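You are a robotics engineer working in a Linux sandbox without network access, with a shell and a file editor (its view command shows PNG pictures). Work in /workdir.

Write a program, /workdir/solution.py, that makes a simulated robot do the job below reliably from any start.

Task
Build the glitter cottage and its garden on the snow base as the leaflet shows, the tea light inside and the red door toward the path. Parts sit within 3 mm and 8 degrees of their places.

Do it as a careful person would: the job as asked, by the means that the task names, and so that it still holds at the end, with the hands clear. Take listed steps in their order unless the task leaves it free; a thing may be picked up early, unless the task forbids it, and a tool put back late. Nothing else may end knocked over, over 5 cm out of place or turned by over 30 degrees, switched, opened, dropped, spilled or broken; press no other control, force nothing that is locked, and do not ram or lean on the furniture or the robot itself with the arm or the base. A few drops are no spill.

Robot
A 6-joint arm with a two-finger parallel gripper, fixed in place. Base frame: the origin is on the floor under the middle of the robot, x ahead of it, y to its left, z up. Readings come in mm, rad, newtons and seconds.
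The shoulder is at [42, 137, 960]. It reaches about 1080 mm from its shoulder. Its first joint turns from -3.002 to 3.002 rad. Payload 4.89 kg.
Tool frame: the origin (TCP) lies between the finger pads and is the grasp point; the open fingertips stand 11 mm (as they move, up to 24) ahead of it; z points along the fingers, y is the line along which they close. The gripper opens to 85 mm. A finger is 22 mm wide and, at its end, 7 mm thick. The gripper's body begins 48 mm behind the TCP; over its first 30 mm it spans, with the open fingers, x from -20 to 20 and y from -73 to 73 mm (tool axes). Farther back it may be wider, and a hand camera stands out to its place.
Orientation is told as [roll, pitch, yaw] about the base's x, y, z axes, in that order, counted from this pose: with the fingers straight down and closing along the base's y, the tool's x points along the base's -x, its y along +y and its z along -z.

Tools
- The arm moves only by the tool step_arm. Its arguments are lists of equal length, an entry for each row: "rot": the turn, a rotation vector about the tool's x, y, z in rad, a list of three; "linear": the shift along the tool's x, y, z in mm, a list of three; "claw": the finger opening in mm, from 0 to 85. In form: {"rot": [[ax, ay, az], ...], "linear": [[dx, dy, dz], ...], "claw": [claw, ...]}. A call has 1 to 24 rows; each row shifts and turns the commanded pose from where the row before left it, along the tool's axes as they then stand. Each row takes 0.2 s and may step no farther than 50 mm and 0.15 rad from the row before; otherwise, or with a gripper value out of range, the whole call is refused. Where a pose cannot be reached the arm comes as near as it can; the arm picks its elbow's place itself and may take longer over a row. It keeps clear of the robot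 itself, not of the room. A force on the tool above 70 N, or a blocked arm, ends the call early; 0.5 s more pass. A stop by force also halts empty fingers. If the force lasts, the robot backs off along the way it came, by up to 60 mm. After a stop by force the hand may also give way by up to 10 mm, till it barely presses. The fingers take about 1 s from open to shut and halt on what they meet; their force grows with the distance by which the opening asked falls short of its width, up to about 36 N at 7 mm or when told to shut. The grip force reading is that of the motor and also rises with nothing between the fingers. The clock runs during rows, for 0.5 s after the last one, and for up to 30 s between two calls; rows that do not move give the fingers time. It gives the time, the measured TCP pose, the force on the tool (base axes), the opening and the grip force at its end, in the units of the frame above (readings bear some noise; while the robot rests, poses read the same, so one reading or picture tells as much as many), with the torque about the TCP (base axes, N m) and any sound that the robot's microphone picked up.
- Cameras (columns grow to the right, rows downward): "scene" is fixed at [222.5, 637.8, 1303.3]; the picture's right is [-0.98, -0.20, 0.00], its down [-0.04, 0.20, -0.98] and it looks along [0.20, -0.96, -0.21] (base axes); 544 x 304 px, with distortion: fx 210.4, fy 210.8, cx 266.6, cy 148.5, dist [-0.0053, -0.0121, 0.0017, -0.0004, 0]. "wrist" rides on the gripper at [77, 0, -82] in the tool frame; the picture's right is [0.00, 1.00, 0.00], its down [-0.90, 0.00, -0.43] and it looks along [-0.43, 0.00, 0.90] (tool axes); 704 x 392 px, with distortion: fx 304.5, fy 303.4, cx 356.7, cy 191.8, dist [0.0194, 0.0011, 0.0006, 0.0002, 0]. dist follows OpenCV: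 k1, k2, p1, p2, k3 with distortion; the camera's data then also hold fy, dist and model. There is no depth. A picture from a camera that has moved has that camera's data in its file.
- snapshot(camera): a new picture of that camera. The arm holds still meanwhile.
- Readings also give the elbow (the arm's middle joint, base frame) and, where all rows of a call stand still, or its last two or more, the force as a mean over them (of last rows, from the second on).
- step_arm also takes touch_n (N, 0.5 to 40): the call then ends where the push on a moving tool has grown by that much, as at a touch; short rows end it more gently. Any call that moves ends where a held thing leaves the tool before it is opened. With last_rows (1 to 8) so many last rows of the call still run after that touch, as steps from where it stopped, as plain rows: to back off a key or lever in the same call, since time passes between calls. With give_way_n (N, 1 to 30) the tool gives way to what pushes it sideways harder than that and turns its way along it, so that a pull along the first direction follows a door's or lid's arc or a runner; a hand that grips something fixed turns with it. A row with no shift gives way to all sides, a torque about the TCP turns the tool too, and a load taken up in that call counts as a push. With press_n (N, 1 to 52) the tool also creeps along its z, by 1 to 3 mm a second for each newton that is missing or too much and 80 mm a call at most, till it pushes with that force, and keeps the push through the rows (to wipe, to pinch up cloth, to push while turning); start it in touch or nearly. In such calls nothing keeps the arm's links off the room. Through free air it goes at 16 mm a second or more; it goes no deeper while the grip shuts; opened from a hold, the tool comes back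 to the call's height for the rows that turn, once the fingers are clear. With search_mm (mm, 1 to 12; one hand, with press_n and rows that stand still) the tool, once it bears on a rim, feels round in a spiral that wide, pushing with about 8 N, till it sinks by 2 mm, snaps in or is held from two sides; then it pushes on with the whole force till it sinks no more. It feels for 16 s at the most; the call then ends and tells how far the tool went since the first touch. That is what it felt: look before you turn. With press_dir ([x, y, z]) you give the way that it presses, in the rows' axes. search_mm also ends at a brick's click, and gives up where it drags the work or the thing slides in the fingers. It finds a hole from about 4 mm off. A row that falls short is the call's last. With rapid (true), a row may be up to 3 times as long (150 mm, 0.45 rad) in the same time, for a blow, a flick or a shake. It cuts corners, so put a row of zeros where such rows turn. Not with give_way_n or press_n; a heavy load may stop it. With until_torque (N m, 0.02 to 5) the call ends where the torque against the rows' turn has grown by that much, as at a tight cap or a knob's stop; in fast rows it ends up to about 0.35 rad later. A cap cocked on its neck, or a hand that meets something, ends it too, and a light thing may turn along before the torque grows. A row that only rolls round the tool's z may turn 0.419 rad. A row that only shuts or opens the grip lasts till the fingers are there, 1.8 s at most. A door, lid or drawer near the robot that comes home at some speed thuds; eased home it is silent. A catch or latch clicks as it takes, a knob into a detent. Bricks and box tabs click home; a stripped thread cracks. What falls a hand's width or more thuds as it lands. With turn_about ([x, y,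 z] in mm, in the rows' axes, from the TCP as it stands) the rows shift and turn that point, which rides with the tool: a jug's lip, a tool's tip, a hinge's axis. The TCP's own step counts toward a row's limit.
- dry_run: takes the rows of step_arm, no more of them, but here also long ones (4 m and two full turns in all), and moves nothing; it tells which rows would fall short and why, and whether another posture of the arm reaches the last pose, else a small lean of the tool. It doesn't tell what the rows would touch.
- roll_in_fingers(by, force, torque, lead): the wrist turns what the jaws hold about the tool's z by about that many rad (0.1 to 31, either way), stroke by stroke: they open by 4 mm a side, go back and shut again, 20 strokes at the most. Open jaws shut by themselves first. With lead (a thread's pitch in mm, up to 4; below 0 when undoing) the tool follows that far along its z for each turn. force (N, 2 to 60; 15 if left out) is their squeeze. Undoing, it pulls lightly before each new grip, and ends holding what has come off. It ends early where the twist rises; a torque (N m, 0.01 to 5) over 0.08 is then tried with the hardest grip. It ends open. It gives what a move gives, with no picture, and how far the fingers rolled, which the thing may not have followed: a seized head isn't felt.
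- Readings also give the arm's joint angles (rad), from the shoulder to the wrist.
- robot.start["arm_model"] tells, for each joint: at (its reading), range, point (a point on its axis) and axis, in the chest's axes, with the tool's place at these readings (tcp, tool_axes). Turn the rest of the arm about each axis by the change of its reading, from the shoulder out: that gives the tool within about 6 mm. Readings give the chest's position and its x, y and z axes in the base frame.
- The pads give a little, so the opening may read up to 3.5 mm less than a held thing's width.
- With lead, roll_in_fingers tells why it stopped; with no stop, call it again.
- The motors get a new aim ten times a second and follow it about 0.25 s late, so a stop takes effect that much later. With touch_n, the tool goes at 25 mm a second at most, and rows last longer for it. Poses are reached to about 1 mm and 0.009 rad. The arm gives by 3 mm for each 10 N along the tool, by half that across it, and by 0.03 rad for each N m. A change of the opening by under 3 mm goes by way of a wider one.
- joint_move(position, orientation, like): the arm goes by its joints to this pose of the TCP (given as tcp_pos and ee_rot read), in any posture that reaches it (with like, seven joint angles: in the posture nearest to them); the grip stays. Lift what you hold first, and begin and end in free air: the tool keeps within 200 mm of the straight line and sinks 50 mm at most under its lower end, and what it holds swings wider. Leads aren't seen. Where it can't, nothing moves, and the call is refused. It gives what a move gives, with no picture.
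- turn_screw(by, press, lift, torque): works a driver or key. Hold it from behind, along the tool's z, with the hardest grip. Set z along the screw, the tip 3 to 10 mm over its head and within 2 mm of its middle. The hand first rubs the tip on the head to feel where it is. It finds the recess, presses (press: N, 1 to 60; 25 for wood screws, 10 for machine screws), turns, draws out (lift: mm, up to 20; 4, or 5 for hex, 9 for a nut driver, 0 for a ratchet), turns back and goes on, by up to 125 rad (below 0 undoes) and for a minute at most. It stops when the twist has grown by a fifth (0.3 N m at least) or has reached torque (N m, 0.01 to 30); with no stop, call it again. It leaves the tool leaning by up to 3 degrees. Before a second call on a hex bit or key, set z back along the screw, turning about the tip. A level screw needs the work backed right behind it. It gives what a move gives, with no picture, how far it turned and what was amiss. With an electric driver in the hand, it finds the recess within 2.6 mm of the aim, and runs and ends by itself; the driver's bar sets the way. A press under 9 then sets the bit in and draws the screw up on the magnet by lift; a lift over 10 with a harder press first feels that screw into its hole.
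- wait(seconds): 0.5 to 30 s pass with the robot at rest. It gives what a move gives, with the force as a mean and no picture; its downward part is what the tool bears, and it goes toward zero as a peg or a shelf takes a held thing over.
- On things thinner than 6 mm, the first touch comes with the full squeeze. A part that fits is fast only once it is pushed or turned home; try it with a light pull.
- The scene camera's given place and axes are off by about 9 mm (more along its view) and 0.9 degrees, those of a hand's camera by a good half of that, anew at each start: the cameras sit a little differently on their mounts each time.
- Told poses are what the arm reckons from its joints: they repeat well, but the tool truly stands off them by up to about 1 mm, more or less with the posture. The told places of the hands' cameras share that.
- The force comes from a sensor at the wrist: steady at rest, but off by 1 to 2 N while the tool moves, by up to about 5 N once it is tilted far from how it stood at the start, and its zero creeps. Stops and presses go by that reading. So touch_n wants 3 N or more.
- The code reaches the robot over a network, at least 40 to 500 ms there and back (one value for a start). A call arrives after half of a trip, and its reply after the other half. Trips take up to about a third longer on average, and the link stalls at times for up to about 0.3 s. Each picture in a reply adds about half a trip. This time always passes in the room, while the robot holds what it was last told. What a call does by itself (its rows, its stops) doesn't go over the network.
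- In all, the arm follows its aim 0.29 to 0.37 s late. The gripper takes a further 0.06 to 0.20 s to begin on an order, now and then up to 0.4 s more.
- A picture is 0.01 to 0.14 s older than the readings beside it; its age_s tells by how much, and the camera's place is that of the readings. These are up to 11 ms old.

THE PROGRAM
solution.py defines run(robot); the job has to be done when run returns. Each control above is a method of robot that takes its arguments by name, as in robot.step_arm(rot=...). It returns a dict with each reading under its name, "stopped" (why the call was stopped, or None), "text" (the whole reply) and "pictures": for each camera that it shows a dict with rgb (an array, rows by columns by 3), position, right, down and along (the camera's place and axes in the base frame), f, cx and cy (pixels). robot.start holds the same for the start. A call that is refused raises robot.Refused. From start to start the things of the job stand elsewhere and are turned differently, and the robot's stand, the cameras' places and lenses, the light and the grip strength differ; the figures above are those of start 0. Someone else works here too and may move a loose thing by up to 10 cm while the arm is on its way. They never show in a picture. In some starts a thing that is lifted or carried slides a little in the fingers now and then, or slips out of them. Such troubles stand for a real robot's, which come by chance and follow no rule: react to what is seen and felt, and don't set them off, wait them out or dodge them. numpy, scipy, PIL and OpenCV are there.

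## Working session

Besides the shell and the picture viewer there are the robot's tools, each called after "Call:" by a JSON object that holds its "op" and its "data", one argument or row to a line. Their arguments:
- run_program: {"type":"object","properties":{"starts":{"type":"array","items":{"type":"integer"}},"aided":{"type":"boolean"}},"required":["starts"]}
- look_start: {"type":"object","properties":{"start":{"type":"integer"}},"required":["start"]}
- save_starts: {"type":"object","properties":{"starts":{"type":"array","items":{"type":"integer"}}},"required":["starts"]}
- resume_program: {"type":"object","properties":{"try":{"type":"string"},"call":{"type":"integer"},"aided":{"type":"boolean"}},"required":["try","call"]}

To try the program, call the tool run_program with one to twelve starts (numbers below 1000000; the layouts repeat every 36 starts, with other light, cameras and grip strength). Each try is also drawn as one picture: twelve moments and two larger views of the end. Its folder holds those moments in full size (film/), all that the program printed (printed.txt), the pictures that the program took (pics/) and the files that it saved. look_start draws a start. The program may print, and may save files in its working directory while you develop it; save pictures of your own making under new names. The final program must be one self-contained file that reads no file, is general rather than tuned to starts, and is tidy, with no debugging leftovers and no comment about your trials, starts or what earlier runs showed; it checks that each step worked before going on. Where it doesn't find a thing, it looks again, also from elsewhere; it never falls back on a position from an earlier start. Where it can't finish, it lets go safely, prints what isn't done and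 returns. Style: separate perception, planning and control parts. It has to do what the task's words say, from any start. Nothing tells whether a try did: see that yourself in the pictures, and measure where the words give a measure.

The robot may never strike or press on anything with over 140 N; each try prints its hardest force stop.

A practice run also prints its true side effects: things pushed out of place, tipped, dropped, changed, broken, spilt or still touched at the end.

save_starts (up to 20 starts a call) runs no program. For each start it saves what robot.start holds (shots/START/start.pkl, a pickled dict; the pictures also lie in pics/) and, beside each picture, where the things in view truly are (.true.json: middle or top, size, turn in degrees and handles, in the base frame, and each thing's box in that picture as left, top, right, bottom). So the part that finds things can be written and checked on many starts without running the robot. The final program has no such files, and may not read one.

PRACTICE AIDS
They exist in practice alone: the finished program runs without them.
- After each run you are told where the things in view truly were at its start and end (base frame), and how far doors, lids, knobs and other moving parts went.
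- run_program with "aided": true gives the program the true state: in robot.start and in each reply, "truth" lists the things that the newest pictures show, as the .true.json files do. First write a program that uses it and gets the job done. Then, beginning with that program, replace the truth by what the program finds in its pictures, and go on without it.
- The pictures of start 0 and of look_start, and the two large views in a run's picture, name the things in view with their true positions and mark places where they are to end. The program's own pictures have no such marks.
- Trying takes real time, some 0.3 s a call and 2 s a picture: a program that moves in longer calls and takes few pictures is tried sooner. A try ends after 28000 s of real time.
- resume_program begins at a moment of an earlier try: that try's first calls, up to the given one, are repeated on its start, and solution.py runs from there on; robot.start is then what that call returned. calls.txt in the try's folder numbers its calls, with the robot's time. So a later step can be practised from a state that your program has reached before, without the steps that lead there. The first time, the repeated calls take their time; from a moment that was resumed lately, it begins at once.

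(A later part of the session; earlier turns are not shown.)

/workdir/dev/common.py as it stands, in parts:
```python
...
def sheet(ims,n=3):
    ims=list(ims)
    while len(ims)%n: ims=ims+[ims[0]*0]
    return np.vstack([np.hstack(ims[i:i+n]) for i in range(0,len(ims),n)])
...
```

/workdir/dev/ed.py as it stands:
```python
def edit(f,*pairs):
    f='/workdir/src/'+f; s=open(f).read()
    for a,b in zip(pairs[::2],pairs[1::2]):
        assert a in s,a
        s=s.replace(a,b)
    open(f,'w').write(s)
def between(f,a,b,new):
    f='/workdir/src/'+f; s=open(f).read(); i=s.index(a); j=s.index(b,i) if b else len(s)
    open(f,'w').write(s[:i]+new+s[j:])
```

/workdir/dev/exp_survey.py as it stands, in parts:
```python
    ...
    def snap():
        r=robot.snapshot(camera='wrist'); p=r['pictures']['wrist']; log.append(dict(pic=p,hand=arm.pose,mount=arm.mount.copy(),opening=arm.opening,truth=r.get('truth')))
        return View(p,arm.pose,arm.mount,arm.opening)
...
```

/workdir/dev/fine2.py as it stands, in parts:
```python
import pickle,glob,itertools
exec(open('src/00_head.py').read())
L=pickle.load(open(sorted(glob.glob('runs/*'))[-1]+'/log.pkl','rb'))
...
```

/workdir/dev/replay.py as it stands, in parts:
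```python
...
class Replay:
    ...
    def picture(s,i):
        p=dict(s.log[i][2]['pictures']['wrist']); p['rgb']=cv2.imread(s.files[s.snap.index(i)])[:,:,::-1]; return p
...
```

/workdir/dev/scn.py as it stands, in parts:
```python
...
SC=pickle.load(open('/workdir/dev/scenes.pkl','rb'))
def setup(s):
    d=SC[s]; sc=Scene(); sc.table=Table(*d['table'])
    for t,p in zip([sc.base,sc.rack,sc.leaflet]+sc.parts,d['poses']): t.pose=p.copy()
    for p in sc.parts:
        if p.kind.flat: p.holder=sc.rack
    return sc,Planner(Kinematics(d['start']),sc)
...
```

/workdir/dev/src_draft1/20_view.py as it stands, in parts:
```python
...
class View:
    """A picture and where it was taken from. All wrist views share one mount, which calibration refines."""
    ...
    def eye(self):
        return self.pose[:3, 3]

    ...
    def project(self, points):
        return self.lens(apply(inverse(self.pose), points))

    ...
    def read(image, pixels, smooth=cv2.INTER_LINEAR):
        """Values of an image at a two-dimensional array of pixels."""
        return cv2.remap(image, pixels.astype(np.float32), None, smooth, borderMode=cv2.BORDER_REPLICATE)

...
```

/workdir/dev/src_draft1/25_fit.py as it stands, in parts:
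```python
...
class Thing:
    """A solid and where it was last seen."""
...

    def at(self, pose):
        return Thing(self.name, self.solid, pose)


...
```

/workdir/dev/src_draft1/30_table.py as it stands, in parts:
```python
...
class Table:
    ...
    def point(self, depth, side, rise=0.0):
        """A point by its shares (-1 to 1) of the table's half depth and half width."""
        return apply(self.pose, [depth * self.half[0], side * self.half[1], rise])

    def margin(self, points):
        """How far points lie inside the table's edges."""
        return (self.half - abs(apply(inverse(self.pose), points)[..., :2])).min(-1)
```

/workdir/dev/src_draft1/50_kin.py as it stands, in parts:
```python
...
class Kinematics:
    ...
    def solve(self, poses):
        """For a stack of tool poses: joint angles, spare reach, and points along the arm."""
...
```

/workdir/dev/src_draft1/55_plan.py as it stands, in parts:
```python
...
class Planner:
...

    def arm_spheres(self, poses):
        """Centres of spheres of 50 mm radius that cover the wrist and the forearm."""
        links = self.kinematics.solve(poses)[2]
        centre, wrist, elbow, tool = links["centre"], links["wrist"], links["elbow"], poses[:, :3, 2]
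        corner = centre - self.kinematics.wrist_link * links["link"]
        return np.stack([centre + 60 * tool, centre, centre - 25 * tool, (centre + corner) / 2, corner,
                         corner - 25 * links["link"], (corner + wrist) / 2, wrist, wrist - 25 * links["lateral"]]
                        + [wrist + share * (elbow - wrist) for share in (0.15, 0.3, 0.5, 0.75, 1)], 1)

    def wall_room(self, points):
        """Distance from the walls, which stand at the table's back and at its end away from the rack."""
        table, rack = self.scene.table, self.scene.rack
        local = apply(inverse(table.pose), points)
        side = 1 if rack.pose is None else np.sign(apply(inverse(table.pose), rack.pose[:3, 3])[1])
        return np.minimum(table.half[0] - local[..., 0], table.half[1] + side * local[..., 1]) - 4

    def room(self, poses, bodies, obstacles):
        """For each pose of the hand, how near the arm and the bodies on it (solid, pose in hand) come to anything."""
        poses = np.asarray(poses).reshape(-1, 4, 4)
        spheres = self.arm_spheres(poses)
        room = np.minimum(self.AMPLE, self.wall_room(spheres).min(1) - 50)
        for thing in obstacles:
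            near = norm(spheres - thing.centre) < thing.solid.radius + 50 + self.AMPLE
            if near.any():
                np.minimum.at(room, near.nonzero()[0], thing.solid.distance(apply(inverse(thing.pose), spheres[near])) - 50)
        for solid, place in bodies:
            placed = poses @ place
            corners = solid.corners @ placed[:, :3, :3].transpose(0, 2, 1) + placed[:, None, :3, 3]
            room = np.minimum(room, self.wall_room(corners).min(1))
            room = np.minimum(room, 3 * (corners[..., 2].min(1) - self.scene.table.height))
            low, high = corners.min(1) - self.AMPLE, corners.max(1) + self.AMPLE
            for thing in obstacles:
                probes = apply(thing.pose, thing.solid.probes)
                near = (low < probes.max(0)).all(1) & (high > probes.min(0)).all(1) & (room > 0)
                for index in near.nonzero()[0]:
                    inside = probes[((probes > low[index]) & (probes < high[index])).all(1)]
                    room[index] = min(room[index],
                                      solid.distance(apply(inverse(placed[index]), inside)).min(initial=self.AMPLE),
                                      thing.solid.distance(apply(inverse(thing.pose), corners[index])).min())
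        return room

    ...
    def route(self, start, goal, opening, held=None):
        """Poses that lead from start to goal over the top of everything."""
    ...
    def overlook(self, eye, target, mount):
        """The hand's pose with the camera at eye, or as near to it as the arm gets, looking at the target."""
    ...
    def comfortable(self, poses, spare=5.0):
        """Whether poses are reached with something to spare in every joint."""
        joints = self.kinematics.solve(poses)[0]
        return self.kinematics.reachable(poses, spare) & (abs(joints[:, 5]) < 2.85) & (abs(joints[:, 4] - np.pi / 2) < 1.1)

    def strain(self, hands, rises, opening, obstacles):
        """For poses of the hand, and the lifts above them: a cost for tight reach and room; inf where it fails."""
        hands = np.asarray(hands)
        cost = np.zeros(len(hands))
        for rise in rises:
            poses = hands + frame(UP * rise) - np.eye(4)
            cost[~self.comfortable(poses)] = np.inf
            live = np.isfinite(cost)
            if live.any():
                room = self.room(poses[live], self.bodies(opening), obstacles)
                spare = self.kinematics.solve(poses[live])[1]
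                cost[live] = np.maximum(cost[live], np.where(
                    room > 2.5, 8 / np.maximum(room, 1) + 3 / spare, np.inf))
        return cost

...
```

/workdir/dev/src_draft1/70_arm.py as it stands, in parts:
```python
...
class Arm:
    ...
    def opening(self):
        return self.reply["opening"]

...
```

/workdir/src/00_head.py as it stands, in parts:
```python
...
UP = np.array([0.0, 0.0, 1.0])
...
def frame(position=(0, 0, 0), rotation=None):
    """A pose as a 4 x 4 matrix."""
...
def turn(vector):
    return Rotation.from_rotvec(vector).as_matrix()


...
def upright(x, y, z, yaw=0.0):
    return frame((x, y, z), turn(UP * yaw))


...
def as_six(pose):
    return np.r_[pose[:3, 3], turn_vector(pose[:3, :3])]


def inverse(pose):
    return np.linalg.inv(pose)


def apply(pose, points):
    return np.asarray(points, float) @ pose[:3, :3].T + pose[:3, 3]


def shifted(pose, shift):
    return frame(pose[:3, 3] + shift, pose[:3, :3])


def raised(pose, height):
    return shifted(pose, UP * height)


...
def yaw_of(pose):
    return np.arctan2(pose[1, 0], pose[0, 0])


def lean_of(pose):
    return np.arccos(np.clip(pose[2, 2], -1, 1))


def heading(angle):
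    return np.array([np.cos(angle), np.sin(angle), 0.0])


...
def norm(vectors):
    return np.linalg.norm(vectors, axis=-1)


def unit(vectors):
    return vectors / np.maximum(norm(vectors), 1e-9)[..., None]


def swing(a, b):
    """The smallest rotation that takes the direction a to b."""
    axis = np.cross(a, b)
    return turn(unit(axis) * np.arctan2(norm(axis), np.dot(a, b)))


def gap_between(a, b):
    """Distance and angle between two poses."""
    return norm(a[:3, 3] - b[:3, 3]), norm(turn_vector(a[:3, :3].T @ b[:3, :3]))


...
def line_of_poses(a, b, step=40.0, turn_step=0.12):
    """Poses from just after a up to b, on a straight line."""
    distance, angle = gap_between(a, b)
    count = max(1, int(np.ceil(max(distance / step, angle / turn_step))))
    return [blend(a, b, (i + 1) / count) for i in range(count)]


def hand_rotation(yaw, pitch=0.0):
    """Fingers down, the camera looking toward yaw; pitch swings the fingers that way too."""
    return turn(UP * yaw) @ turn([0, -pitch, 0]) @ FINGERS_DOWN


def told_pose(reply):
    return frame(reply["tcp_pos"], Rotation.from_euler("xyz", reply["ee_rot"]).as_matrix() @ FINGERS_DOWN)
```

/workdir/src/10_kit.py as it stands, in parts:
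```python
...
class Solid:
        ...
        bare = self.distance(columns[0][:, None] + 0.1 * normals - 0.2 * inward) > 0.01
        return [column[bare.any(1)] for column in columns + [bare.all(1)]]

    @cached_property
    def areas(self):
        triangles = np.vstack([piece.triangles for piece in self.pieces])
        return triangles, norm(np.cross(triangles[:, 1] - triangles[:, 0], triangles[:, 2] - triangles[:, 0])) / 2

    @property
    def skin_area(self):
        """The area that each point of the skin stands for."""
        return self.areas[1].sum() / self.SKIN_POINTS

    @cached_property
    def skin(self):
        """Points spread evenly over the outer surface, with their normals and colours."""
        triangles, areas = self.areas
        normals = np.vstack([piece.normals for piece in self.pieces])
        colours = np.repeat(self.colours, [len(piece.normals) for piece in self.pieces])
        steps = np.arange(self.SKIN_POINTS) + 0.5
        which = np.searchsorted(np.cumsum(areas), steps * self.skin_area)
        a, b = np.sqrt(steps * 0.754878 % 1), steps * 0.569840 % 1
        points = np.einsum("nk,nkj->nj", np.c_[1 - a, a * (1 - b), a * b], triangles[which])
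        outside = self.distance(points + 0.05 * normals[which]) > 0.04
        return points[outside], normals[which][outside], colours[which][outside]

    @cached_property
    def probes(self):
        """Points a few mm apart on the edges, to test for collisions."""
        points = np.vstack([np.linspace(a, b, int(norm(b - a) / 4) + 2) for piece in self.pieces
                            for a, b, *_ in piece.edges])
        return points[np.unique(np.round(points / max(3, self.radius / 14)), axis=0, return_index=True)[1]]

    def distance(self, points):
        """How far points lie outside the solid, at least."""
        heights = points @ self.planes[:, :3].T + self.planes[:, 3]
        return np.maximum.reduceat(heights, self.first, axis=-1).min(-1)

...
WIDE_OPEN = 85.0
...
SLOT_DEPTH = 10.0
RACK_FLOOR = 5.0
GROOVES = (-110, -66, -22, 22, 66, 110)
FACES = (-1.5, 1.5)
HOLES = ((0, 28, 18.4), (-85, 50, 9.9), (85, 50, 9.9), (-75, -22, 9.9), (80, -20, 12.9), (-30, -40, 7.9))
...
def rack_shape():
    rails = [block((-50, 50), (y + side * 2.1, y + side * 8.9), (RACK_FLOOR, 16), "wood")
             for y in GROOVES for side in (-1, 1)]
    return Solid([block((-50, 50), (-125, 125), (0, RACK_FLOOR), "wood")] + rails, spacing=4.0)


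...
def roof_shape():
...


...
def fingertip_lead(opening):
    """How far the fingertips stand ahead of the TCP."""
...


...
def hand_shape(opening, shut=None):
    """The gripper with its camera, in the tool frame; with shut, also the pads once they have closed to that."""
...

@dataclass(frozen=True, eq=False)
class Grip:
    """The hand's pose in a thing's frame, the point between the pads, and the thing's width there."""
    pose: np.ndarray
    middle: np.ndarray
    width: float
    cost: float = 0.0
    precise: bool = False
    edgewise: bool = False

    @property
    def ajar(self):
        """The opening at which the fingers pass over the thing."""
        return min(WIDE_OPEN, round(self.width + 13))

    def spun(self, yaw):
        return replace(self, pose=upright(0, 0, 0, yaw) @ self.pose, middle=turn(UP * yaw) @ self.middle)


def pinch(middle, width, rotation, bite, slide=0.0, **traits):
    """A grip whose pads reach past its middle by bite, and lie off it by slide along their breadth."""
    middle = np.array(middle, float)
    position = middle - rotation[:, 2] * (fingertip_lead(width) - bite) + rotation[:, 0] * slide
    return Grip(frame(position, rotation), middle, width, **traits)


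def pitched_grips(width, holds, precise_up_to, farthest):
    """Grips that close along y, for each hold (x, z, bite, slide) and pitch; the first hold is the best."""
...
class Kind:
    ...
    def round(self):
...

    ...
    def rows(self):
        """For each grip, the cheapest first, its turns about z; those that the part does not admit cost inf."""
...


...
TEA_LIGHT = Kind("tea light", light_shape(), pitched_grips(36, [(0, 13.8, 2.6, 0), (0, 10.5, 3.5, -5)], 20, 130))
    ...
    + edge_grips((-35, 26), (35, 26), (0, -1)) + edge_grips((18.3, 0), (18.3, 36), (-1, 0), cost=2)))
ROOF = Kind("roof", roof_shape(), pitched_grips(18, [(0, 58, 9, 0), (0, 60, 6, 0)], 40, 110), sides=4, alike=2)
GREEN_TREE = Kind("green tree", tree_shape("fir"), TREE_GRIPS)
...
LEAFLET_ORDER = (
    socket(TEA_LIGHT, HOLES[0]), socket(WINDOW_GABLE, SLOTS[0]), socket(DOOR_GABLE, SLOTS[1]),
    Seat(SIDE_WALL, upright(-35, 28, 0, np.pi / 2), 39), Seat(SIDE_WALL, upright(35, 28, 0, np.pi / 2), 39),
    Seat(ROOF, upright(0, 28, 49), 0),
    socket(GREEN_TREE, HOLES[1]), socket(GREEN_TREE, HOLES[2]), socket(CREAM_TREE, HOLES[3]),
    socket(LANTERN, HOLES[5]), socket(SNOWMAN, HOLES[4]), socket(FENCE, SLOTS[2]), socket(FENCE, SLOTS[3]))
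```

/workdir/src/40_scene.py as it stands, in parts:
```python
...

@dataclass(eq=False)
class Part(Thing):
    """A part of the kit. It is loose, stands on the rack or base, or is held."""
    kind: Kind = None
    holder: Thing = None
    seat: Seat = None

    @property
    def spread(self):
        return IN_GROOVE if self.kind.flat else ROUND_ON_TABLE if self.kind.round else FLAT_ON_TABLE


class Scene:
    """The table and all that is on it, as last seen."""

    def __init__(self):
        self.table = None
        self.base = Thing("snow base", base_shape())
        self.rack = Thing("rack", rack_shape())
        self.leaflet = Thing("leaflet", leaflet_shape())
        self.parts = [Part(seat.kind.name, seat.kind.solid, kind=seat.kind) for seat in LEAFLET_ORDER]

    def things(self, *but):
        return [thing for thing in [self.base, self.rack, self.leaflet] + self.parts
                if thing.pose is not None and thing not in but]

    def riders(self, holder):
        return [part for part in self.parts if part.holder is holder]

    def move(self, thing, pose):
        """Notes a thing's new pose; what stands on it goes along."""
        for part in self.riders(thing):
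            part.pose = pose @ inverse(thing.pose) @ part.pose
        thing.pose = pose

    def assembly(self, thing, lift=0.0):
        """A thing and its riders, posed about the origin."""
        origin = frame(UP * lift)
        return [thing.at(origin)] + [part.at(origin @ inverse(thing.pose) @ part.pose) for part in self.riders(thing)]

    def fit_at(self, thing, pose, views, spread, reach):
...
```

```bash
cd /workdir/dev && python - <<'EOF'
from ed import *
between('55_plan.py','\n\n@dataclass\nclass Transfer','    def arm_spheres','''

class Motion:
    """Chooses viewpoints and ways that the arm can reach and that keep clear of everything."""

    AMPLE = 25.0
    FLAT_GAIN = 4.0     # the heights of the table, the base and the rack are so much surer than other places

    def __init__(self, kinematics, scene):
        self.kinematics, self.scene = kinematics, scene

''')
edit('55_plan.py','3 * (corners[..., 2].min(1)','self.FLAT_GAIN * (corners[..., 2].min(1)',
'''                    room[index] = min(room[index],
                                      solid.distance(apply(inverse(placed[index]), inside)).min(initial=self.AMPLE),
                                      thing.solid.distance(apply(inverse(thing.pose), corners[index])).min())
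''','''                    gap = min(solid.distance(apply(inverse(placed[index]), inside)).min(initial=self.AMPLE),
                              thing.solid.distance(apply(back, corners[index])).min())
                    room[index] = min(room[index], gain * gap)
''','''                probes = apply(thing.pose, thing.solid.probes)
''','''                probes, back = apply(thing.pose, thing.solid.probes), inverse(thing.pose)
                gain = self.FLAT_GAIN if thing.solid in (self.scene.base.solid, self.scene.rack.solid) else 1
''')
between('55_plan.py','    def strain(self',None,'''    def strain(self, hands, hand_shape, rises, obstacles, spare=5.0):
        """For poses of the hand, and the ways up from them: a cost for tight reach and room; inf where it fails."""
        hands = np.asarray(hands)
        lifted = [hands.copy() for _ in rises]
        cost = np.zeros(len(hands))
        for poses, rise in zip(lifted, rises):
            poses[:, :3, 3] += rise * way_up(hands)
            cost[~self.comfortable(poses, spare)] = np.inf
        for poses in lifted:
            live = np.isfinite(cost)
            if live.any():
                room = self.room(poses[live], [(hand_shape, np.eye(4))], obstacles)
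                reach = self.kinematics.solve(poses[live])[1]
                cost[live] = np.maximum(cost[live], np.where(room > 2, 8 / np.maximum(room, 1) + 3 / reach, np.inf))
        return cost
''')
edit('55_plan.py','strain(self, hands, hand_shape, rises','strain(self, hands, shape, rises','[(hand_shape, np.eye(4))], obstacles)\n                reach','[(shape, np.eye(4))], obstacles)\n                reach')
edit('00_head.py','def told_pose','''def way_up(hands):
    """The steepest way along which the pads slide off what is between them."""
    closing = hands[..., :3, 1]
    return unit(UP - closing * closing[..., 2:])


def told_pose''')
edit('25_fit.py','''    def at(self, pose):
        return Thing(self.name, self.solid, pose)
''','''    @property
    def corners(self):
        return apply(self.pose, self.solid.corners)

    def at(self, pose):
        return Thing(self.name, self.solid, pose)

    def gap(self, others, most=100.0):
        """How near it comes to any of the others."""
        pairs = [pair for other in others for pair in ((self, other), (other, self))
                 if norm(other.centre - self.centre) < other.solid.radius + self.solid.radius + most]
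        return min([most] + [a.solid.distance(apply(inverse(a.pose) @ b.pose, b.solid.probes)).min() for a, b in pairs])
''')
open('/workdir/src/60_task.py','w').write('''

@dataclass(eq=False)
class Place:
    """A pose at which a part can be taken or let go."""
    pose: np.ndarray
    alike: int = 1          # in how many turns about its own z the part may be put here
    depth: float = 0.0      # how far it goes down in guides
    holder: Thing = None
    seat: Seat = None
    after: "Place" = None   # where it tips to when let go
    cost: float = 0.0
    strains: dict = field(default_factory=dict)


@dataclass
class Transfer:
    """A part, how it is gripped, and the place and the pose that it is taken to."""
    part: Part
    grip: Grip
    place: Place
    goal: np.ndarray
    cost: float


def overhead(solid, pose, grip):
    """How far above a grip the fingertips are clear of the thing."""
    return max(45.0, apply(pose, solid.corners)[:, 2].max() - apply(pose, grip.middle)[2] + 17)


def resting(solid, rotation, spot):
    """The pose with this rotation in which a solid's middle is over a spot and its lowest corner as high."""
    corners = solid.corners @ rotation.T
    return frame(spot - np.r_[(rotation @ solid.centre)[:2], corners[:, 2].min()], rotation)


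class Errand:
    """Plans the transfers of one part among given obstacles."""

    def __init__(self, motion, part, obstacles, spare=5.0):
        self.motion, self.scene, self.spare = motion, motion.scene, spare
        self.part, self.kind, self.obstacles = part, part.kind, obstacles

    def strain(self, place, row):
        """What each grip of a row costs at a place."""
        grip = row[0]
        if grip not in place.strains:
            top = max(overhead(self.kind.solid, place.pose, grip), place.depth + 30)
            place.strains[grip] = self.motion.strain([place.pose @ turn.pose for turn in row], hand_shape(
                grip.ajar, round(grip.width)), (0, 20, top), self.obstacles, self.spare)
        return place.strains[grip]

    def along(self, row, taking, place):
        """The cheapest transfer to a place by a grip of this row, each of which costs so much to take."""
        steps = np.arange(0, len(row), len(row) // place.alike)
        costs = taking[:, None] + self.strain(place, row)[(np.arange(len(row))[:, None] + steps) % len(row)]
        index, step = np.unravel_index(costs.argmin(), costs.shape)
        goal = spun(place.pose, turns(len(row))[steps[step]])
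        return Transfer(self.part, row[index], place, goal, costs.min() + place.cost)

    def between(self, source, place):
        """The cheapest transfer from one place to another, or None."""
        best, ceiling = None, np.inf
        for row in self.kind.rows:
            costs = np.array([grip.cost for grip in row])
            if costs.min() + place.cost + 0.7 < ceiling and (row[0].precise or not place.seat):
                costs += self.strain(source, row)
                if np.isfinite(costs).any():
                    transfer = self.along(row, costs, place)
                    if transfer.cost < ceiling:
                        best, ceiling = transfer, transfer.cost
        return best

    def seat_place(self, seat):
        base = self.scene.base
        return Place(base.pose @ seat.pose, self.kind.alike, seat.depth, base, seat)

    def spots(self, avoid=(), count=5):
        """Roomy spots on the table that the arm reaches with ease, the best first, each with a cost."""
        table = self.scene.table
        spots = np.array([table.point(*shares) for shares in itertools.product(np.linspace(-1, 1, 27), np.linspace(-1, 1, 37))])
        room = np.min([thing.solid.distance(apply(inverse(thing.pose), spots + UP * rise))
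                       for thing in self.obstacles for rise in (6, 22)]
                      + [norm((spots - thing.centre)[:, :2]) - 120 for thing in avoid], axis=0)
        room = np.minimum(room, table.margin(spots) - 15) - norm((self.kind.solid.high - self.kind.solid.low)[:2]) / 2
        far = norm((spots - self.motion.kinematics.origin)[:, :2])
        costs = np.where(room > 8, 25 / np.clip(room, 8, 80), np.inf) + (
            np.maximum(far - 820, 0) + np.maximum(520 - far, 0) + np.maximum(170 - self.motion.wall_room(spots), 0)) / 100
        costs += norm(spots - self.part.centre) / 1500
        for _ in range(count):
            best = costs.argmin()
            if np.isfinite(costs[best]):
                yield spots[best], costs[best]
                costs[norm(spots - spots[best]) < 70] = np.inf

    def stops(self, avoid=()):
        """Places on the way to a seat, in three tiers: upright, half way up, and lying as the part lies now."""
        kind, solid, rack = self.kind, self.kind.solid, self.scene.rack
        spots, tiers = list(self.spots(avoid)), ([], [], [])
        if kind.flat:
            for groove, tier in itertools.product(GROOVES if rack.pose is not None else (), (0, 1)):
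                pose = rack.pose @ resting(solid, turn([0, tier * np.pi / 2, 0]), np.array([0, groove, RACK_FLOOR + 3]))
                if self.part.at(raised(pose, 10)).gap([thing for thing in self.obstacles if thing is not rack], 10) > 6:
                    tiers[tier].append(Place(pose, 2, RACK_GROOVE_DEPTH - 3, rack))
        else:
            for spot, cost in spots:
                standing = Place(upright(*spot, yaw_of(self.scene.base.pose)), kind.sides, cost=cost)
                tiers[0].append(standing)
                tiers[1].extend(Place(resting(solid, turn(UP * yaw) @ turn([0, 0.5, 0]), spot), kind.sides,
                                      after=standing, cost=cost) for yaw in turns(8) if kind in (TEA_LIGHT, ROOF))
        rotation = self.part.pose[:3, :3]
        axis = 1 if kind.flat else np.argmax(abs(rotation[2]))
        level = swing(rotation[:, axis] * np.sign(rotation[2, axis]), UP) @ rotation
        if not self.part.standing:
            tiers[2].extend(Place(resting(solid, turn(UP * yaw) @ level, spot), cost=cost)
                            for spot, cost in spots[:3] for yaw in turns(8))
        return tiers

    def direct(self, seat):
        """The transfer straight to the seat, or None."""
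        return self.between(Place(self.part.rest), self.seat_place(seat)) if self.part.standing else None

    def staged(self, seat):
        """The first of several transfers that end at the seat, or None."""
        here, goal, tiers = Place(self.part.rest), self.seat_place(seat), self.stops()

        @lru_cache(maxsize=None)
        def leads_on(place, tier):
            return bool(self.between(place.after or place, goal)) or any(
                self.between(place.after or place, stop) and leads_on(stop, lower)
                for lower in range(tier) for stop in tiers[lower])

        for tier, stops in enumerate(tiers):
            for transfer in sorted(filter(None, (self.between(here, stop) for stop in stops)), key=lambda t: t.cost):
                if leads_on(transfer.place, tier):
                    return transfer
        return None

    def aside(self, avoid):
        """A transfer to anywhere away from these things, or None."""
        here = Place(self.part.rest)
        for stops in self.stops(avoid):
            transfers = list(filter(None, (self.between(here, stop) for stop in stops)))
            if transfers:
                return min(transfers, key=lambda transfer: transfer.cost)
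        return None

    def put_down(self, grip):
        """A transfer that gets the part, held by this grip, out of the hand, or None."""
        row = [grip.spun(yaw) for yaw in turns(self.kind.sides)]
        taking = np.where(np.arange(len(row)) == 0, 0, np.inf)
        transfers = [self.along(row, taking, stop) for stops in self.stops() for stop in stops]
        return next((transfer for transfer in transfers if np.isfinite(transfer.cost)), None)


@dataclass
class Slide:
    """The base or the rack, how it is gripped, and the pose that it is slid to."""
    thing: Thing
    grip: Grip
    goal: np.ndarray


class Planner:
    """Chooses what to move next, and where to."""

    def __init__(self, motion):
        self.motion, self.scene = motion, motion.scene

    def errand(self, part, *ignored, spare=5.0):
        return Errand(self.motion, part, self.scene.things(part, *ignored), spare)

    def direct(self, parts, seat):
        return min(filter(None, (self.errand(part).direct(seat) for part in parts)), key=lambda t: t.cost, default=None)

    def staged(self, parts, seat):
        return next(filter(None, (self.errand(part).staged(seat) for part in parts)), None)

    def unblocking(self, parts, seat):
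        """A transfer that takes a loose neighbour out of the way of a part or its seat, or None."""
        for part in parts:
            ends = [part, part.at(self.scene.base.pose @ seat.pose)]
            loose = [other for other in self.scene.parts if other.pose is not None and not other.seat and other is not part]
            near = sorted(loose, key=lambda other: other.gap(ends))[:4]
            for count in range(1, len(near) + 1):
                errand = self.errand(part, *near[:count])
                if errand.direct(seat) or errand.staged(seat):
                    return next(filter(None, (self.errand(other).aside(ends) for other in near[:count][::-1])), None)
        return None

    def slide_to(self, thing, goal):
        """How the base or the rack is slid to a goal, or None."""
        scene = self.scene
        riders = scene.riders(thing)
        others = scene.things(thing, *riders)
        way = line_of_poses(thing.pose, goal, 12, 0.08)
        least = min(5.0, thing.gap(others, 10) - 1)
        if scene.table.margin(goal[:3, 3]) < 65 or any(thing.at(pose).gap(others, 10) < least for pose in way[::-1]):
            return None
        grips = BASE_GRIPS if thing is scene.base else RACK_GRIPS
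        costs = np.array([grip.cost for grip in grips])
        for pose in (thing.pose, goal):
            carried = [part.at(pose @ inverse(thing.pose) @ part.pose) for part in riders]
            costs += self.motion.strain([pose @ grip.pose for grip in grips], hand_shape(grips[0].ajar), (0, 25, 50),
                                        others + carried)
        return Slide(thing, grips[costs.argmin()], goal) if np.isfinite(costs.min()) else None

    def slide_till(self, thing, wanted, distances, yaws):
        """The least slide of the base or the rack after which wanted(its pose) holds, or None."""
        moves = [(distance * heading(self.scene.table.yaw + angle), yaw) for distance in distances
                 for angle in np.linspace(np.pi / 2, 3 * np.pi / 2, 9)[:9 if distance else 1] for yaw in yaws]
        for shift, yaw in sorted(moves, key=lambda move: norm(move[0]) + 100 * abs(move[1]) + 100 * (norm(move[0]) > 46)):
            goal = spun(shifted(thing.pose, shift), yaw)
            slide = wanted(goal) and self.slide_to(thing, goal)
            if slide:
                return slide
        return None

    def seats_in_reach(self, base_pose, spare):
        """Whether, with the base there, the hand gets to each seat once the seats before it are taken."""
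        scene = self.scene
        seated = [Part(seat.kind.name, seat.kind.solid, base_pose @ seat.pose, seat.kind) for seat in LEAFLET_ORDER]
        for crowded, (index, seat) in itertools.product((False, True), enumerate(LEAFLET_ORDER)):
            obstacles = [scene.base.at(base_pose), scene.leaflet] + seated[:index] if crowded else []
            errand, place = Errand(self.motion, seated[index], obstacles, spare), Place(seated[index].pose, depth=seat.depth)
            if not any(np.isfinite(errand.strain(place, row)).any() for row in seat.kind.rows if row[0].precise):
                return False
        return True

    def plates_in_reach(self, rack_pose, spare):
        """Whether, with the rack there, the plates that stand in it can go straight to their seats."""
        scene, rack = self.scene, self.scene.rack
        for part in filter(lambda part: part.standing, scene.riders(rack)):
            errand = Errand(self.motion, part, [scene.leaflet], spare)
            source = Place(rack_pose @ inverse(rack.pose) @ part.rest)
            if not any(errand.between(source, errand.seat_place(seat)) for seat in LEAFLET_ORDER if seat.kind is part.kind):
                return False
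        return True

    def base_slide(self):
        """A slide that brings all seats within reach; None if they are, or if there is none."""
        base = self.scene.base
        if self.seats_in_reach(base.pose, 7):
            return None
        return self.slide_till(base, lambda pose: self.seats_in_reach(pose, 11), (0, 15, 25, 35, 44, 60, 80),
                               np.radians((0, 7, -7, 14, -14, 21, -21)))

    def rack_slide(self):
        """A slide that brings all plates within reach; None if they are, or if there is none."""
        rack = self.scene.rack
        if self.plates_in_reach(rack.pose, 5):
            return None
        return self.slide_till(rack, lambda pose: self.plates_in_reach(pose, 10), range(0, 150, 15),
                               np.radians((0, 8, -8, 16, -16, 25, -25)))
''')
edit('10_kit.py','RACK_FLOOR = 5.0','RACK_FLOOR = 5.0\nRACK_GROOVE_DEPTH = 11.0','(RACK_FLOOR, 16)','(RACK_FLOOR, RACK_FLOOR + RACK_GROOVE_DEPTH)',
'''

@dataclass(frozen=True, eq=False)
class Seat''','''
RACK_GRIPS = [pinch((0, GROOVES[0], 12), 17.8, hand_rotation(yaw), 4.5) for yaw in turns(2)]
BASE_GRIPS = [pinch((*HOLES[0][:2], 0), -14.5, hand_rotation(yaw, pitch), 4, cost=2 * pitch)
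              for yaw in turns(12) for pitch in (0, 0.08)]


@dataclass(frozen=True, eq=False)
class Seat''')
edit('10_kit.py','''        return min(WIDE_OPEN, round(self.width + 13))''','''        return min(WIDE_OPEN, round(self.width + 13)) if self.width > 0 else 0''',
'fingertip_lead(width) - bite','fingertip_lead(abs(width)) - bite',
'''and the thing's width there."""''','''and the thing's width there.

    A width below zero stands for a hole in which the fingers spread to that opening.
    """''')
edit('40_scene.py','''    @property
    def spread(self):''','''    @property
    def standing(self):
        """Whether it is the right way up, and in a groove or slot if it needs one."""
        return lean_of(self.pose) < 0.2 and (self.holder is not None or not self.kind.flat)

    @property
    def rest(self):
        """The pose at which it is gripped: a plate that leans in a groove comes square between the pads."""
        if not (self.kind.flat and self.holder is not None and not self.seat):
            return self.pose
        local = inverse(self.holder.pose) @ self.pose
        rotation = swing(local[:3, 1], [0, np.sign(local[1, 1]), 0]) @ local[:3, :3]
        centre = apply(local, self.solid.centre)
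        centre[1] = min(GROOVES, key=lambda groove: abs(groove - centre[1]))
        return self.holder.pose @ frame(centre - rotation @ (self.solid.centre * [1, 0, 1]), rotation)

    @property
    def spread(self):''')
EOF
sed -i 's/return sc,Planner(Kinematics(d\[.start.\]),sc)/return sc,Planner(Motion(Kinematics(d["start"]),sc))/; s/load(.0.,.1.,.2.,.3.,.4.,.5.)/load("0","1","2","3","4","5","6")/' scn.py
cat > sim.py <<'EOF'
"""plans the whole job on the stored scenes, without the robot"""
from scn import *
def pitch(g): return int(round(np.degrees(np.arctan2(-g.pose[2,0],-g.pose[2,2]))))*-1
def job(s,routes=True):
    sc,P=setup(s); M=P.motion; out=[]; t0=time.time(); hand=[M.overlook(sc.table.point(-.4,-.45,380),sc.table.point(.25,-.6),SC[s]['mount'])]
    def go(goal,op,held=None):
        if routes:
            try: M.route(hand[0],goal,op,held)
            except Trouble: out.append('NOROUTE')
        hand[0]=goal
    def slide(sl):
        d=as_six(inverse(sl.thing.pose)@sl.goal); out.append(f"[{sl.thing.name} {norm(d[:3]):.0f}mm {np.degrees(d[5]):.0f}d]")
        go(raised(sl.thing.pose@sl.grip.pose,50),sl.grip.ajar); sc.move(sl.thing,sl.goal); hand[0]=raised(sl.goal@sl.grip.pose,50)
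    def do(t):
        p=t.part; go(raised(p.rest@t.grip.pose,overhead(p.solid,p.rest,t.grip)),t.grip.ajar); hand[0]=raised(p.rest@t.grip.pose,22)
        go(raised(t.goal@t.grip.pose,t.place.depth+30),t.grip.width,(p,inverse(t.grip.pose)))
        p.pose=t.place.after.pose if t.place.after else t.goal; p.holder=t.place.holder; p.seat=t.place.seat
    sl=P.base_slide(); home=sc.rack.pose
    if sl: slide(sl)
    elif not P.seats_in_reach(sc.base.pose,7): out.append('BASEFAR')
    for seat in LEAFLET_ORDER:
        nm=''.join(w[0] for w in seat.kind.name.split()).upper() if ' ' in seat.kind.name else seat.kind.name[:2]
        for _ in range(5):
            parts=[p for p in sc.parts if p.kind is seat.kind and not p.seat]
            t=P.direct(parts,seat)
            if t: out.append(f"{nm}{pitch(t.grip) or ''}"+(f"({t.cost:.1f})" if t.cost>3 else '')); do(t); break
            sl=seat.kind.flat and P.rack_slide()
            if sl: slide(sl); continue
            t=P.staged(parts,seat)
            if t: out.append(f"<stage{pitch(t.grip)}{'T' if t.place.after else ''} {t.cost:.1f}>"); do(t); continue
            t=P.unblocking(parts,seat)
            if t: out.append(f"<ASIDE {t.part.name}>"); do(t); continue
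            out.append('FAIL-'+nm); break
        else: out.append('LOOP-'+nm)
        if gap_between(home,sc.rack.pose)[0]+100*gap_between(home,sc.rack.pose)[1]>5 and P.plates_in_reach(home,8):
            sl=P.slide_to(sc.rack,home)
            if sl: slide(sl); out[-1]='[back]'
    if gap_between(home,sc.rack.pose)[0]>5: out.append('RACKLEFT')
    print(s,f'{time.time()-t0:.0f}s',' '.join(out),flush=True); return sc
if __name__=='__main__':
    for s in sys.argv[1:]: job(int(s))
EOF
export OMP_NUM_THREADS=1; (timeout 550 python sim.py 3 0 4 8 & timeout 550 python sim.py 6 16 ; wait)
```

```text
3 5s TL WG DG SW SW ro GT-10 GT-10 CT-10 la-10 sn-20 fe(3.1) fe
0 3s <stage30 4.0> TL WG DG SW SW ro-40(3.2) GT-10 GT-10 CT-20 la-10 sn-30 fe(4.2) fe
4 4s <stage-30 3.3> TL [rack 0mm -16d] WG-30 [back] DG10 SW SW ro-10 GT-30 <stage-40 3.9> GT(3.8) CT-10 la-10 sn(4.2) fe(3.6) fe
8 5s [snow base 25mm -0d] <stage30 3.7> TL [rack 0mm -8d] WG-40 [back] DG-30 SW SW FAIL-ro GT GT CT-10 la-10 sn fe(4.2) fe
6 46s BASEFAR TL-10 FAIL-WG FAIL-DG SW-10 <stage-20 3.0> SW-10 ro-10 GT-30(4.3) GT-30(5.1) <stage-40 2.8> CT-10 la-20 sn fe(3.6) fe
16 6s [snow base 44mm 0d] TL-10 [rack 0mm -25d] WG-40 DG-20 [back] SW SW-10(3.1) <ASIDE lantern> <ASIDE lantern> <ASIDE lantern> <ASIDE lantern> <ASIDE lantern> LOOP-ro GT GT-20 CT la sn fe(4.2) fe
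```

```bash
cd /workdir/dev && cat > t10.py <<'EOF'
from scn import *
from replay import Replay
ims=[]
for s in (14,16,19,24,32,35):
    R=Replay(('015' if s<24 else '016')+f'_start{s}'); sc,P=setup(s); D=SC[s]
    i=R.snap[-2]; v=View(R.picture(i),told_pose(R.log[i-1][2]),D['mount'],85)
    im=R.picture(i)['rgb'][:,:,::-1].copy(); h=sc.table.half
    for off,c in ((0,(0,0,255)),(30,(255,0,0))):
        for pts in ([(h[0]+off,-h[1]-off,z) for z in np.arange(0,400,10)],[(x,-h[1]-off,0) for x in np.arange(-h[0],h[0]+off,10)],[(h[0]+off,y,0) for y in np.arange(-h[1]-off,-200,10)]):
            for p in v.project(apply(sc.table.pose,pts)): cv2.circle(im,tuple(p.round().astype(int)),1,c,-1)
    ims.append(im[:,:520])
cv2.imwrite('/workdir/view/a.png',sheet(ims,3))
EOF
python t10.py
```

```text
(no output)
```

View /workdir/view/a.png

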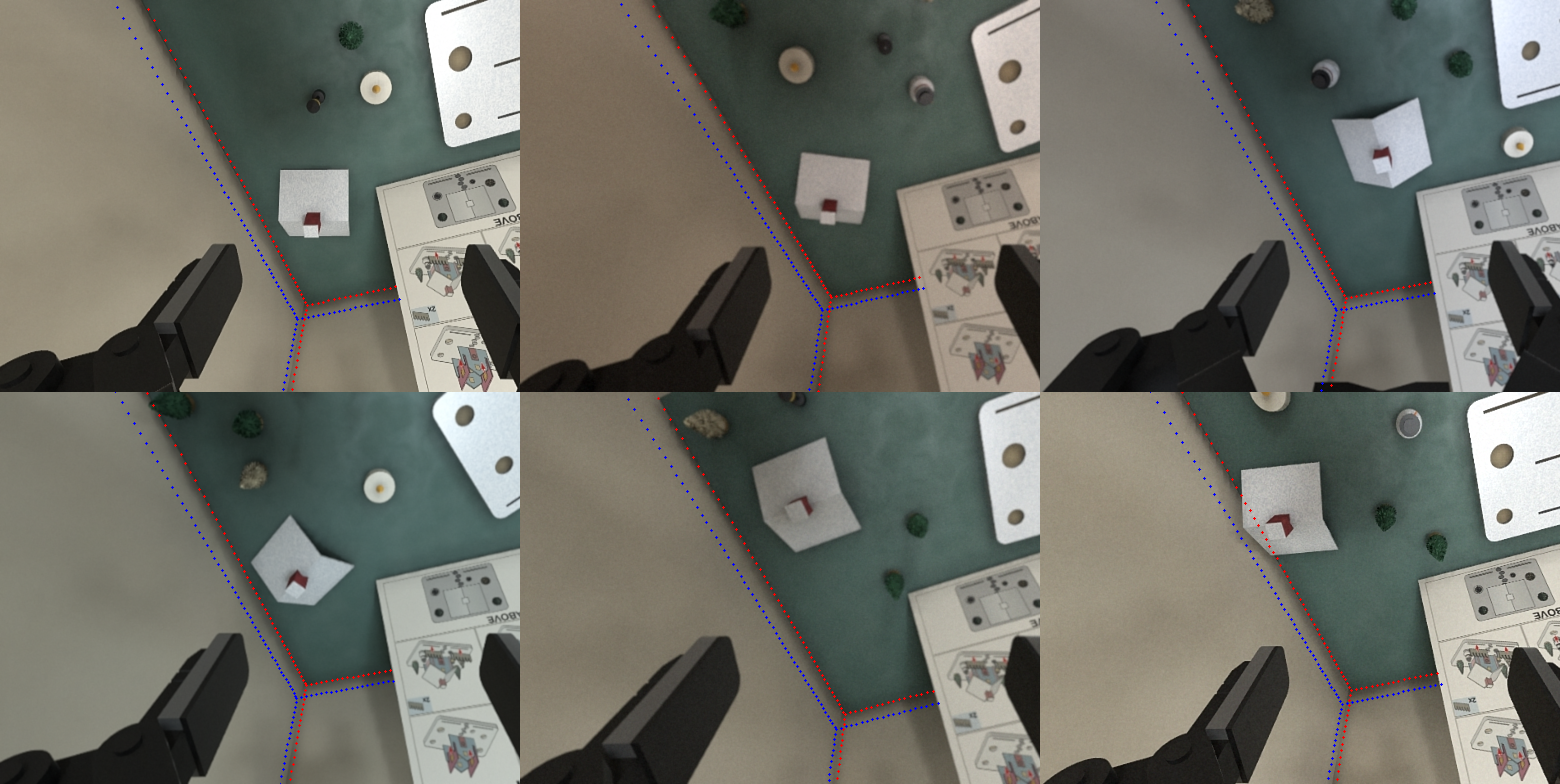

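```bash
cd /workdir/dev && cat > t11.py <<'EOF'
from sim import *
for s in (8,16):
    sc,P=setup(s); M=P.motion; p=[p for p in sc.parts if p.kind is ROOF][0]; print(s,p.pose[:3,3],np.degrees(yaw_of(p.pose)-sc.table.yaw),M.wall_room(p.centre))
    for row in ROOF.rows[:22]:
        H=np.array([p.pose@g.pose for g in row]); j,sp,_=M.kinematics.solve(np.array([raised(h,45) for h in H]))
        for k in range(4):
            if sp[k]>0:
                sph=M.arm_spheres(H[k:k+1]); B=[(hand_shape(31,18),np.eye(4))]
                print(pitch(row[0]),k,'spare %.0f roll %.2f swing %.2f armwall %.0f handwall %.0f room %.0f'%(sp[k],j[k,5],j[k,4],M.wall_room(sph).min()-50,M.wall_room(apply(H[k],B[0][0].corners)).min(),M.room(H[k],B,sc.things(p))[0]),M.wall_room(sph).argmin())
sc,P=setup(6)
for t in sc.parts:
    if not t.kind.flat: print(t.name,round(sc.base.gap([t])),end='; '); t.pose=None
sl=P.base_slide(); print(as_six(inverse(sc.base.pose)@sl.goal) if sl else None)
print([np.round(P.motion.kinematics.solve(sc.base.pose@g.pose)[1][0]) for g in BASE_GRIPS])
EOF
python t11.py
```

```text
8 [1014.51 -273.16  749.39] 167.25110196677463 68.7861135348266
-20 2 spare 10 roll -0.20 swing 1.50 armwall -67 handwall 9 room -67 8
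-30 2 spare 47 roll -0.19 swing 1.46 armwall -60 handwall 12 room -60 8
-20 2 spare 10 roll -0.20 swing 1.50 armwall -67 handwall 9 room -67 8
-40 2 spare 77 roll -0.18 swing 1.42 armwall -54 handwall 15 room -54 8
20 0 spare 10 roll 2.94 swing 1.50 armwall -67 handwall 9 room -67 8
-30 2 spare 48 roll -0.19 swing 1.46 armwall -59 handwall 13 room -59 8
-50 2 spare 97 roll -0.15 swing 1.39 armwall -51 handwall 18 room -51 8
30 0 spare 47 roll 2.95 swing 1.46 armwall -60 handwall 12 room -60 8
-40 2 spare 79 roll -0.18 swing 1.42 armwall -54 handwall 16 room -54 8
-60 2 spare 106 roll -0.12 swing 1.36 armwall -51 handwall 21 room -51 8
20 0 spare 10 roll 2.94 swing 1.50 armwall -67 handwall 9 room -67 8
40 0 spare 77 roll 2.96 swing 1.42 armwall -54 handwall 15 room -54 8
-50 2 spare 100 roll -0.16 swing 1.39 armwall -51 handwall 19 room -51 8
-70 2 spare 104 roll -0.09 swing 1.33 armwall -53 handwall 22 room -53 8
30 0 spare 48 roll 2.95 swing 1.46 armwall -59 handwall 13 room -59 8
50 0 spare 97 roll 2.99 swing 1.39 armwall -51 handwall 18 room -51 8
16 [1034.17 -307.74  748.59] 154.602115861526 87.80570207734507
-30 2 spare 16 roll 0.01 swing 1.58 armwall -16 handwall 42 room -16 8
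-40 2 spare 45 roll 0.01 swing 1.58 armwall -4 handwall 48 room -4 8
-30 2 spare 17 roll 0.01 swing 1.58 armwall -15 handwall 43 room -15 8
-50 2 spare 65 roll 0.01 swing 1.58 armwall 4 handwall 54 room 4 8
30 0 spare 16 roll -3.13 swing 1.58 armwall -16 handwall 42 room -16 8
-40 2 spare 47 roll 0.01 swing 1.58 armwall -4 handwall 49 room -4 8
-60 2 spare 73 roll 0.01 swing 1.58 armwall 9 handwall 57 room 9 8
40 0 spare 45 roll -3.13 swing 1.58 armwall -4 handwall 48 room -4 8
-50 2 spare 67 roll 0.01 swing 1.58 armwall 5 handwall 55 room 5 8
-70 2 spare 71 roll 0.01 swing 1.58 armwall 11 handwall 59 room -34 8
30 0 spare 17 roll -3.13 swing 1.58 armwall -15 handwall 43 room -15 8
50 0 spare 65 roll -3.13 swing 1.58 armwall 4 handwall 54 room 4 8
tea light 74; roof 14; green tree 37; green tree 100; cream tree 100; lantern 100; snowman 58; [ -0.66 -44.     0.07  -0.    -0.    -0.12]
[np.float64(-8.0), np.float64(-9.0), np.float64(-8.0), np.float64(2.0), np.float64(-8.0), np.float64(10.0), np.float64(-8.0), np.float64(13.0), np.float64(-8.0), np.float64(11.0), np.float64(-8.0), np.float64(4.0), np.float64(-8.0), np.float64(-7.0), np.float64(-8.0), np.float64(-18.0), np.float64(-8.0), np.float64(-26.0), np.float64(-8.0), np.float64(-30.0), np.float64(-8.0), np.float64(-28.0), np.float64(-8.0), np.float64(-20.0)]
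```

```bash
cd /workdir/dev && python - <<'EOF'
from ed import *
edit('10_kit.py','''ROOF = Kind("roof", roof_shape(), pitched_grips(18, [(0, 58, 9, 0), (0, 60, 6, 0)], 40, 110), sides=4, alike=2)''',
'''ROOF = Kind("roof", roof_shape(), sides=4, alike=2, grips=(
    pitched_grips(18, [(0, 58, 9, 0), (0, 60, 6, 0)], 40, 110)
    + [replace(grip.spun(np.pi / 4), cost=grip.cost + 2) for grip in pitched_grips(25.5, [(0, 59, 7, 0)], -9, 60)]))''')
edit('60_task.py','''        room = np.min([thing.solid.distance(apply(inverse(thing.pose), spots + UP * rise))
                       for thing in self.obstacles for rise in (6, 22)]
                      + [norm((spots - thing.centre)[:, :2]) - 120 for thing in avoid], axis=0)
''','''        room = np.min([thing.solid.distance(apply(inverse(thing.pose), spots + UP * rise)) - 50 * (thing in avoid)
                       for thing in self.obstacles + list(avoid) for rise in (6, 22)], axis=0)
''','count=5','count=8','spots[best]) < 70]','spots[best]) < 55]',
'''    goal: np.ndarray


class Planner''','''    goal: np.ndarray
    blockers: list


class Planner''')
between('60_task.py','    def slide_to','    def seats_in_reach','''    def slide_to(self, thing, goal):
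        """How the base or the rack is slid to a goal, once the loose parts in its way are gone; or None."""
        scene, riders = self.scene, self.scene.riders(thing)
        way = [thing.at(pose) for pose in line_of_poses(thing.pose, goal, 12, 0.08)]
        others = scene.things(thing, *riders)
        blockers = [other for other in others if other.gap(way, 10) < min(6.0, other.gap([thing], 10) - 1)]
        if scene.table.margin(goal[:3, 3]) < 65 or any(not isinstance(part, Part) or part.holder for part in blockers):
            return None
        grips = BASE_GRIPS if thing is scene.base else RACK_GRIPS
        costs = np.array([grip.cost for grip in grips])
        for pose in (thing.pose, goal):
            carried = [part.at(pose @ inverse(thing.pose) @ part.pose) for part in riders]
            costs += self.motion.strain([pose @ grip.pose for grip in grips], hand_shape(grips[0].ajar), (0, 25, 50),
                                        carried + [other for other in others if other not in blockers])
        return Slide(thing, grips[costs.argmin()], goal, blockers) if np.isfinite(costs.min()) else None

    def slide_till(self, thing, wanted, distances, yaws, modest):
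        """The least slide of the base or the rack after which wanted(its pose) holds, or None."""
        moves = [(distance + 150 * abs(yaw) + 200 * (distance > modest), distance, angle, yaw) for distance in distances
                 for angle in np.linspace(np.pi / 2, 3 * np.pi / 2, 9)[:9 if distance else 1] for yaw in yaws]
        best, ceiling = None, np.inf
        for cost, distance, angle, yaw in sorted(moves):
            goal = spun(shifted(thing.pose, distance * heading(self.scene.table.yaw + angle)), yaw)
            slide = cost < ceiling and wanted(goal) and self.slide_to(thing, goal)
            if slide and cost + 50 * len(slide.blockers) < ceiling:
                best, ceiling = slide, cost + 50 * len(slide.blockers)
        return best

''')
edit('60_task.py','14, -14, 21, -21)))','14, -14, 21, -21)), modest=45)','16, -16, 25, -25)))','16, -16, 25, -25)), modest=100)')
s=open('sim.py').read()
s=s.replace('''    def slide(sl):
''','''    def slide(sl):
        for b in sl.blockers:
            t=P.errand(b).aside([sl.thing.at(sl.goal)]); out.append(f'<clear {b.name} {bool(t)}>')
            if t: do(t)
''')
open('sim.py','w').write(s)
EOF
export OMP_NUM_THREADS=1; (timeout 550 python sim.py $(seq 0 2 35) >/tmp/a & timeout 550 python sim.py $(seq 1 2 35) >/tmp/b ; wait); cat /tmp/a /tmp/b | sort -n | sed 's/fe([0-9.]*)/fe/g'
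```

```text
0 6s <stage30 4.0> TL WG DG SW SW ro-40(3.2) GT-10 GT-10 CT-20 la-10 sn-30 fe fe
1 5s TL-10 [rack 0mm -16d] WG-30 [back] DG SW SW ro-20 GT-10 GT-20 CT-10 la-10 sn fe fe
2 2s TL WG-20 DG SW SW ro-20 GT-10 GT-30 CT-10 la-10 sn fe fe
3 2s TL WG DG SW SW ro GT-10 GT-10 CT-10 la-10 sn-20 fe fe
4 4s <stage-30 3.3> TL [rack 0mm -16d] WG-30 [back] DG10 SW SW ro-10 GT-30 <stage-40 3.9> GT(3.8) CT-10 la-10 sn(4.2) fe fe
5 3s TL WG DG SW SW ro-20 GT-10 GT-10 CT-10 la-10 <stage-10 1.5> sn fe fe
6 15s <clear green tree True> [snow base 44mm -7d] TL [rack 15mm -25d] WG-40 DG-20 [back] SW SW-10(3.3) ro-10 GT-30 GT-30(3.1) <stage-40 2.9> CT-10 la-20 sn-30(3.5) fe fe
7 4s TL WG DG SW SW ro-20 GT-30 <stage-30 3.2> GT-10 CT-10 la-10 sn fe fe
8 6s [snow base 25mm -0d] <stage30 3.7> TL [rack 0mm -8d] WG-40 [back] DG-30 SW SW <ASIDE lantern> <stage-40 8.4> ro-30 GT(4.3) GT-10 CT-20(3.8) la-10 sn(3.0) fe fe
9 3s TL-10 WG-40 DG-10 SW SW <stage-40 6.7> ro GT GT-10 CT-10 la-20 <stage-10 1.6> sn fe fe
10 2s TL WG DG SW SW ro-10 GT-10 GT-10 CT-10 la-10 sn-30 fe fe
11 2s TL WG DG SW SW ro-30 GT-10 GT-30 CT-10 la-10 sn-10 fe fe
12 4s TL [rack 30mm -0d] WG-40 DG10 [back] SW SW ro-30 GT-10 <stage-20 2.7> GT(4.2) CT-10 la-10 <stage-20 1.6> sn fe fe
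13 5s TL-20(5.0) WG DG SW SW <ASIDE snowman> <ASIDE lantern> <stage-30 6.9> ro-20 GT-10 GT-10 CT-20 la <stage0 1.3> sn fe fe
14 3s TL WG-30 DG-10 SW SW <ASIDE lantern> <stage-30 6.9> ro-20 GT-10 GT-10 CT-10 la-10 sn fe fe
15 14s TL FAIL-WG DG SW SW ro-20 GT-10 GT-10 CT-10 la-10 <stage-30 1.9> sn fe fe
16 4s [snow base 44mm 0d] TL-10 [rack 0mm -25d] WG-40 DG-20 [back] SW SW-10(3.1) <ASIDE lantern> FAIL-ro GT GT-20 CT la sn fe fe
17 3s FAIL-TL [rack 0mm -8d] WG-40 [back] DG-10 SW SW ro-20 GT-10 GT-10 CT-20 la-10 sn-10(3.6) fe fe
18 3s TL-20(4.7) WG DG SW SW ro-10 GT-10 GT-10 FAIL-CT la-10 sn-10 fe fe
19 5s TL-10 [rack 0mm -16d] WG-40 DG-20 [back] SW SW-10 <ASIDE snowman> <stage-20 6.1> ro-20 GT-10 GT-10 CT-30(3.0) la <stage-20 1.8> sn-30 fe fe
20 3s TL WG DG SW SW ro-10 GT-10 GT-10 CT-10 la-10 <stage-20 1.9> sn fe fe
21 3s TL WG DG SW SW ro GT-10 GT-10 CT-10 la-10 <stage-10 1.4> <stage0 1.1> sn fe fe
22 2s TL-20(4.6) WG DG SW SW ro-10 GT-10 GT-20 CT-10 la-10 <stage-30 2.0> sn fe fe
23 3s TL WG DG SW SW ro GT-10 GT-10 CT-10 la-10 <stage-30 2.9> sn fe fe
24 9s [snow base 25mm -0d] TL [rack 0mm -25d] WG-40 DG-30 [back] SW <stage-30 1.7> SW ro-40 GT-20 <stage-40 3.8> GT-10 CT-30 <stage-10 1.6> la sn-10 fe fe
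25 3s TL WG DG SW SW ro-10 GT-10 GT CT-30(3.3) la-10 <stage-30 2.0> sn fe fe
26 3s TL WG DG SW SW ro-30 GT-10 GT-10 CT-10 la-10 sn-30 fe fe
27 2s TL WG DG SW SW ro GT-20 GT-30 CT-10 la-10 sn fe fe
28 4s [snow base 15mm -0d] <stage-40 2.9> TL WG-30 DG-10 SW SW ro-20 GT-10 GT-10 CT-10 la-20 sn-10 fe fe
29 4s TL WG-20 DG SW SW ro-30(3.2) GT10 GT-10 <stage-40 3.4> CT-10 la-10 sn(3.0) fe fe
30 3s TL WG DG SW SW ro-10 GT GT-30 CT-10 la-10 sn fe fe
31 3s TL WG DG SW SW ro-40 GT-10 GT-10 CT-10 la-10 <stage-10 1.6> sn fe fe
32 3s TL [rack 0mm -16d] WG-40 DG-20 [back] SW SW ro-20 GT-30 GT-10 CT-30 la-10 sn fe fe
33 2s TL WG DG SW SW ro-20 GT-10 GT-10 CT-30(3.6) la-30 sn fe fe
34 4s TL [rack 0mm -8d] WG-30 [back] DG SW SW <ASIDE cream tree> <ASIDE lantern> <stage-30 6.8> ro-20 GT-10 GT-30 CT-10 la-10 sn-10 fe fe
35 3s TL-20(4.2) [rack 45mm 0d] WG-20 [back] DG-20 SW SW ro-30 GT-10 GT-10 CT-10 la-10 sn-10 fe fe
```

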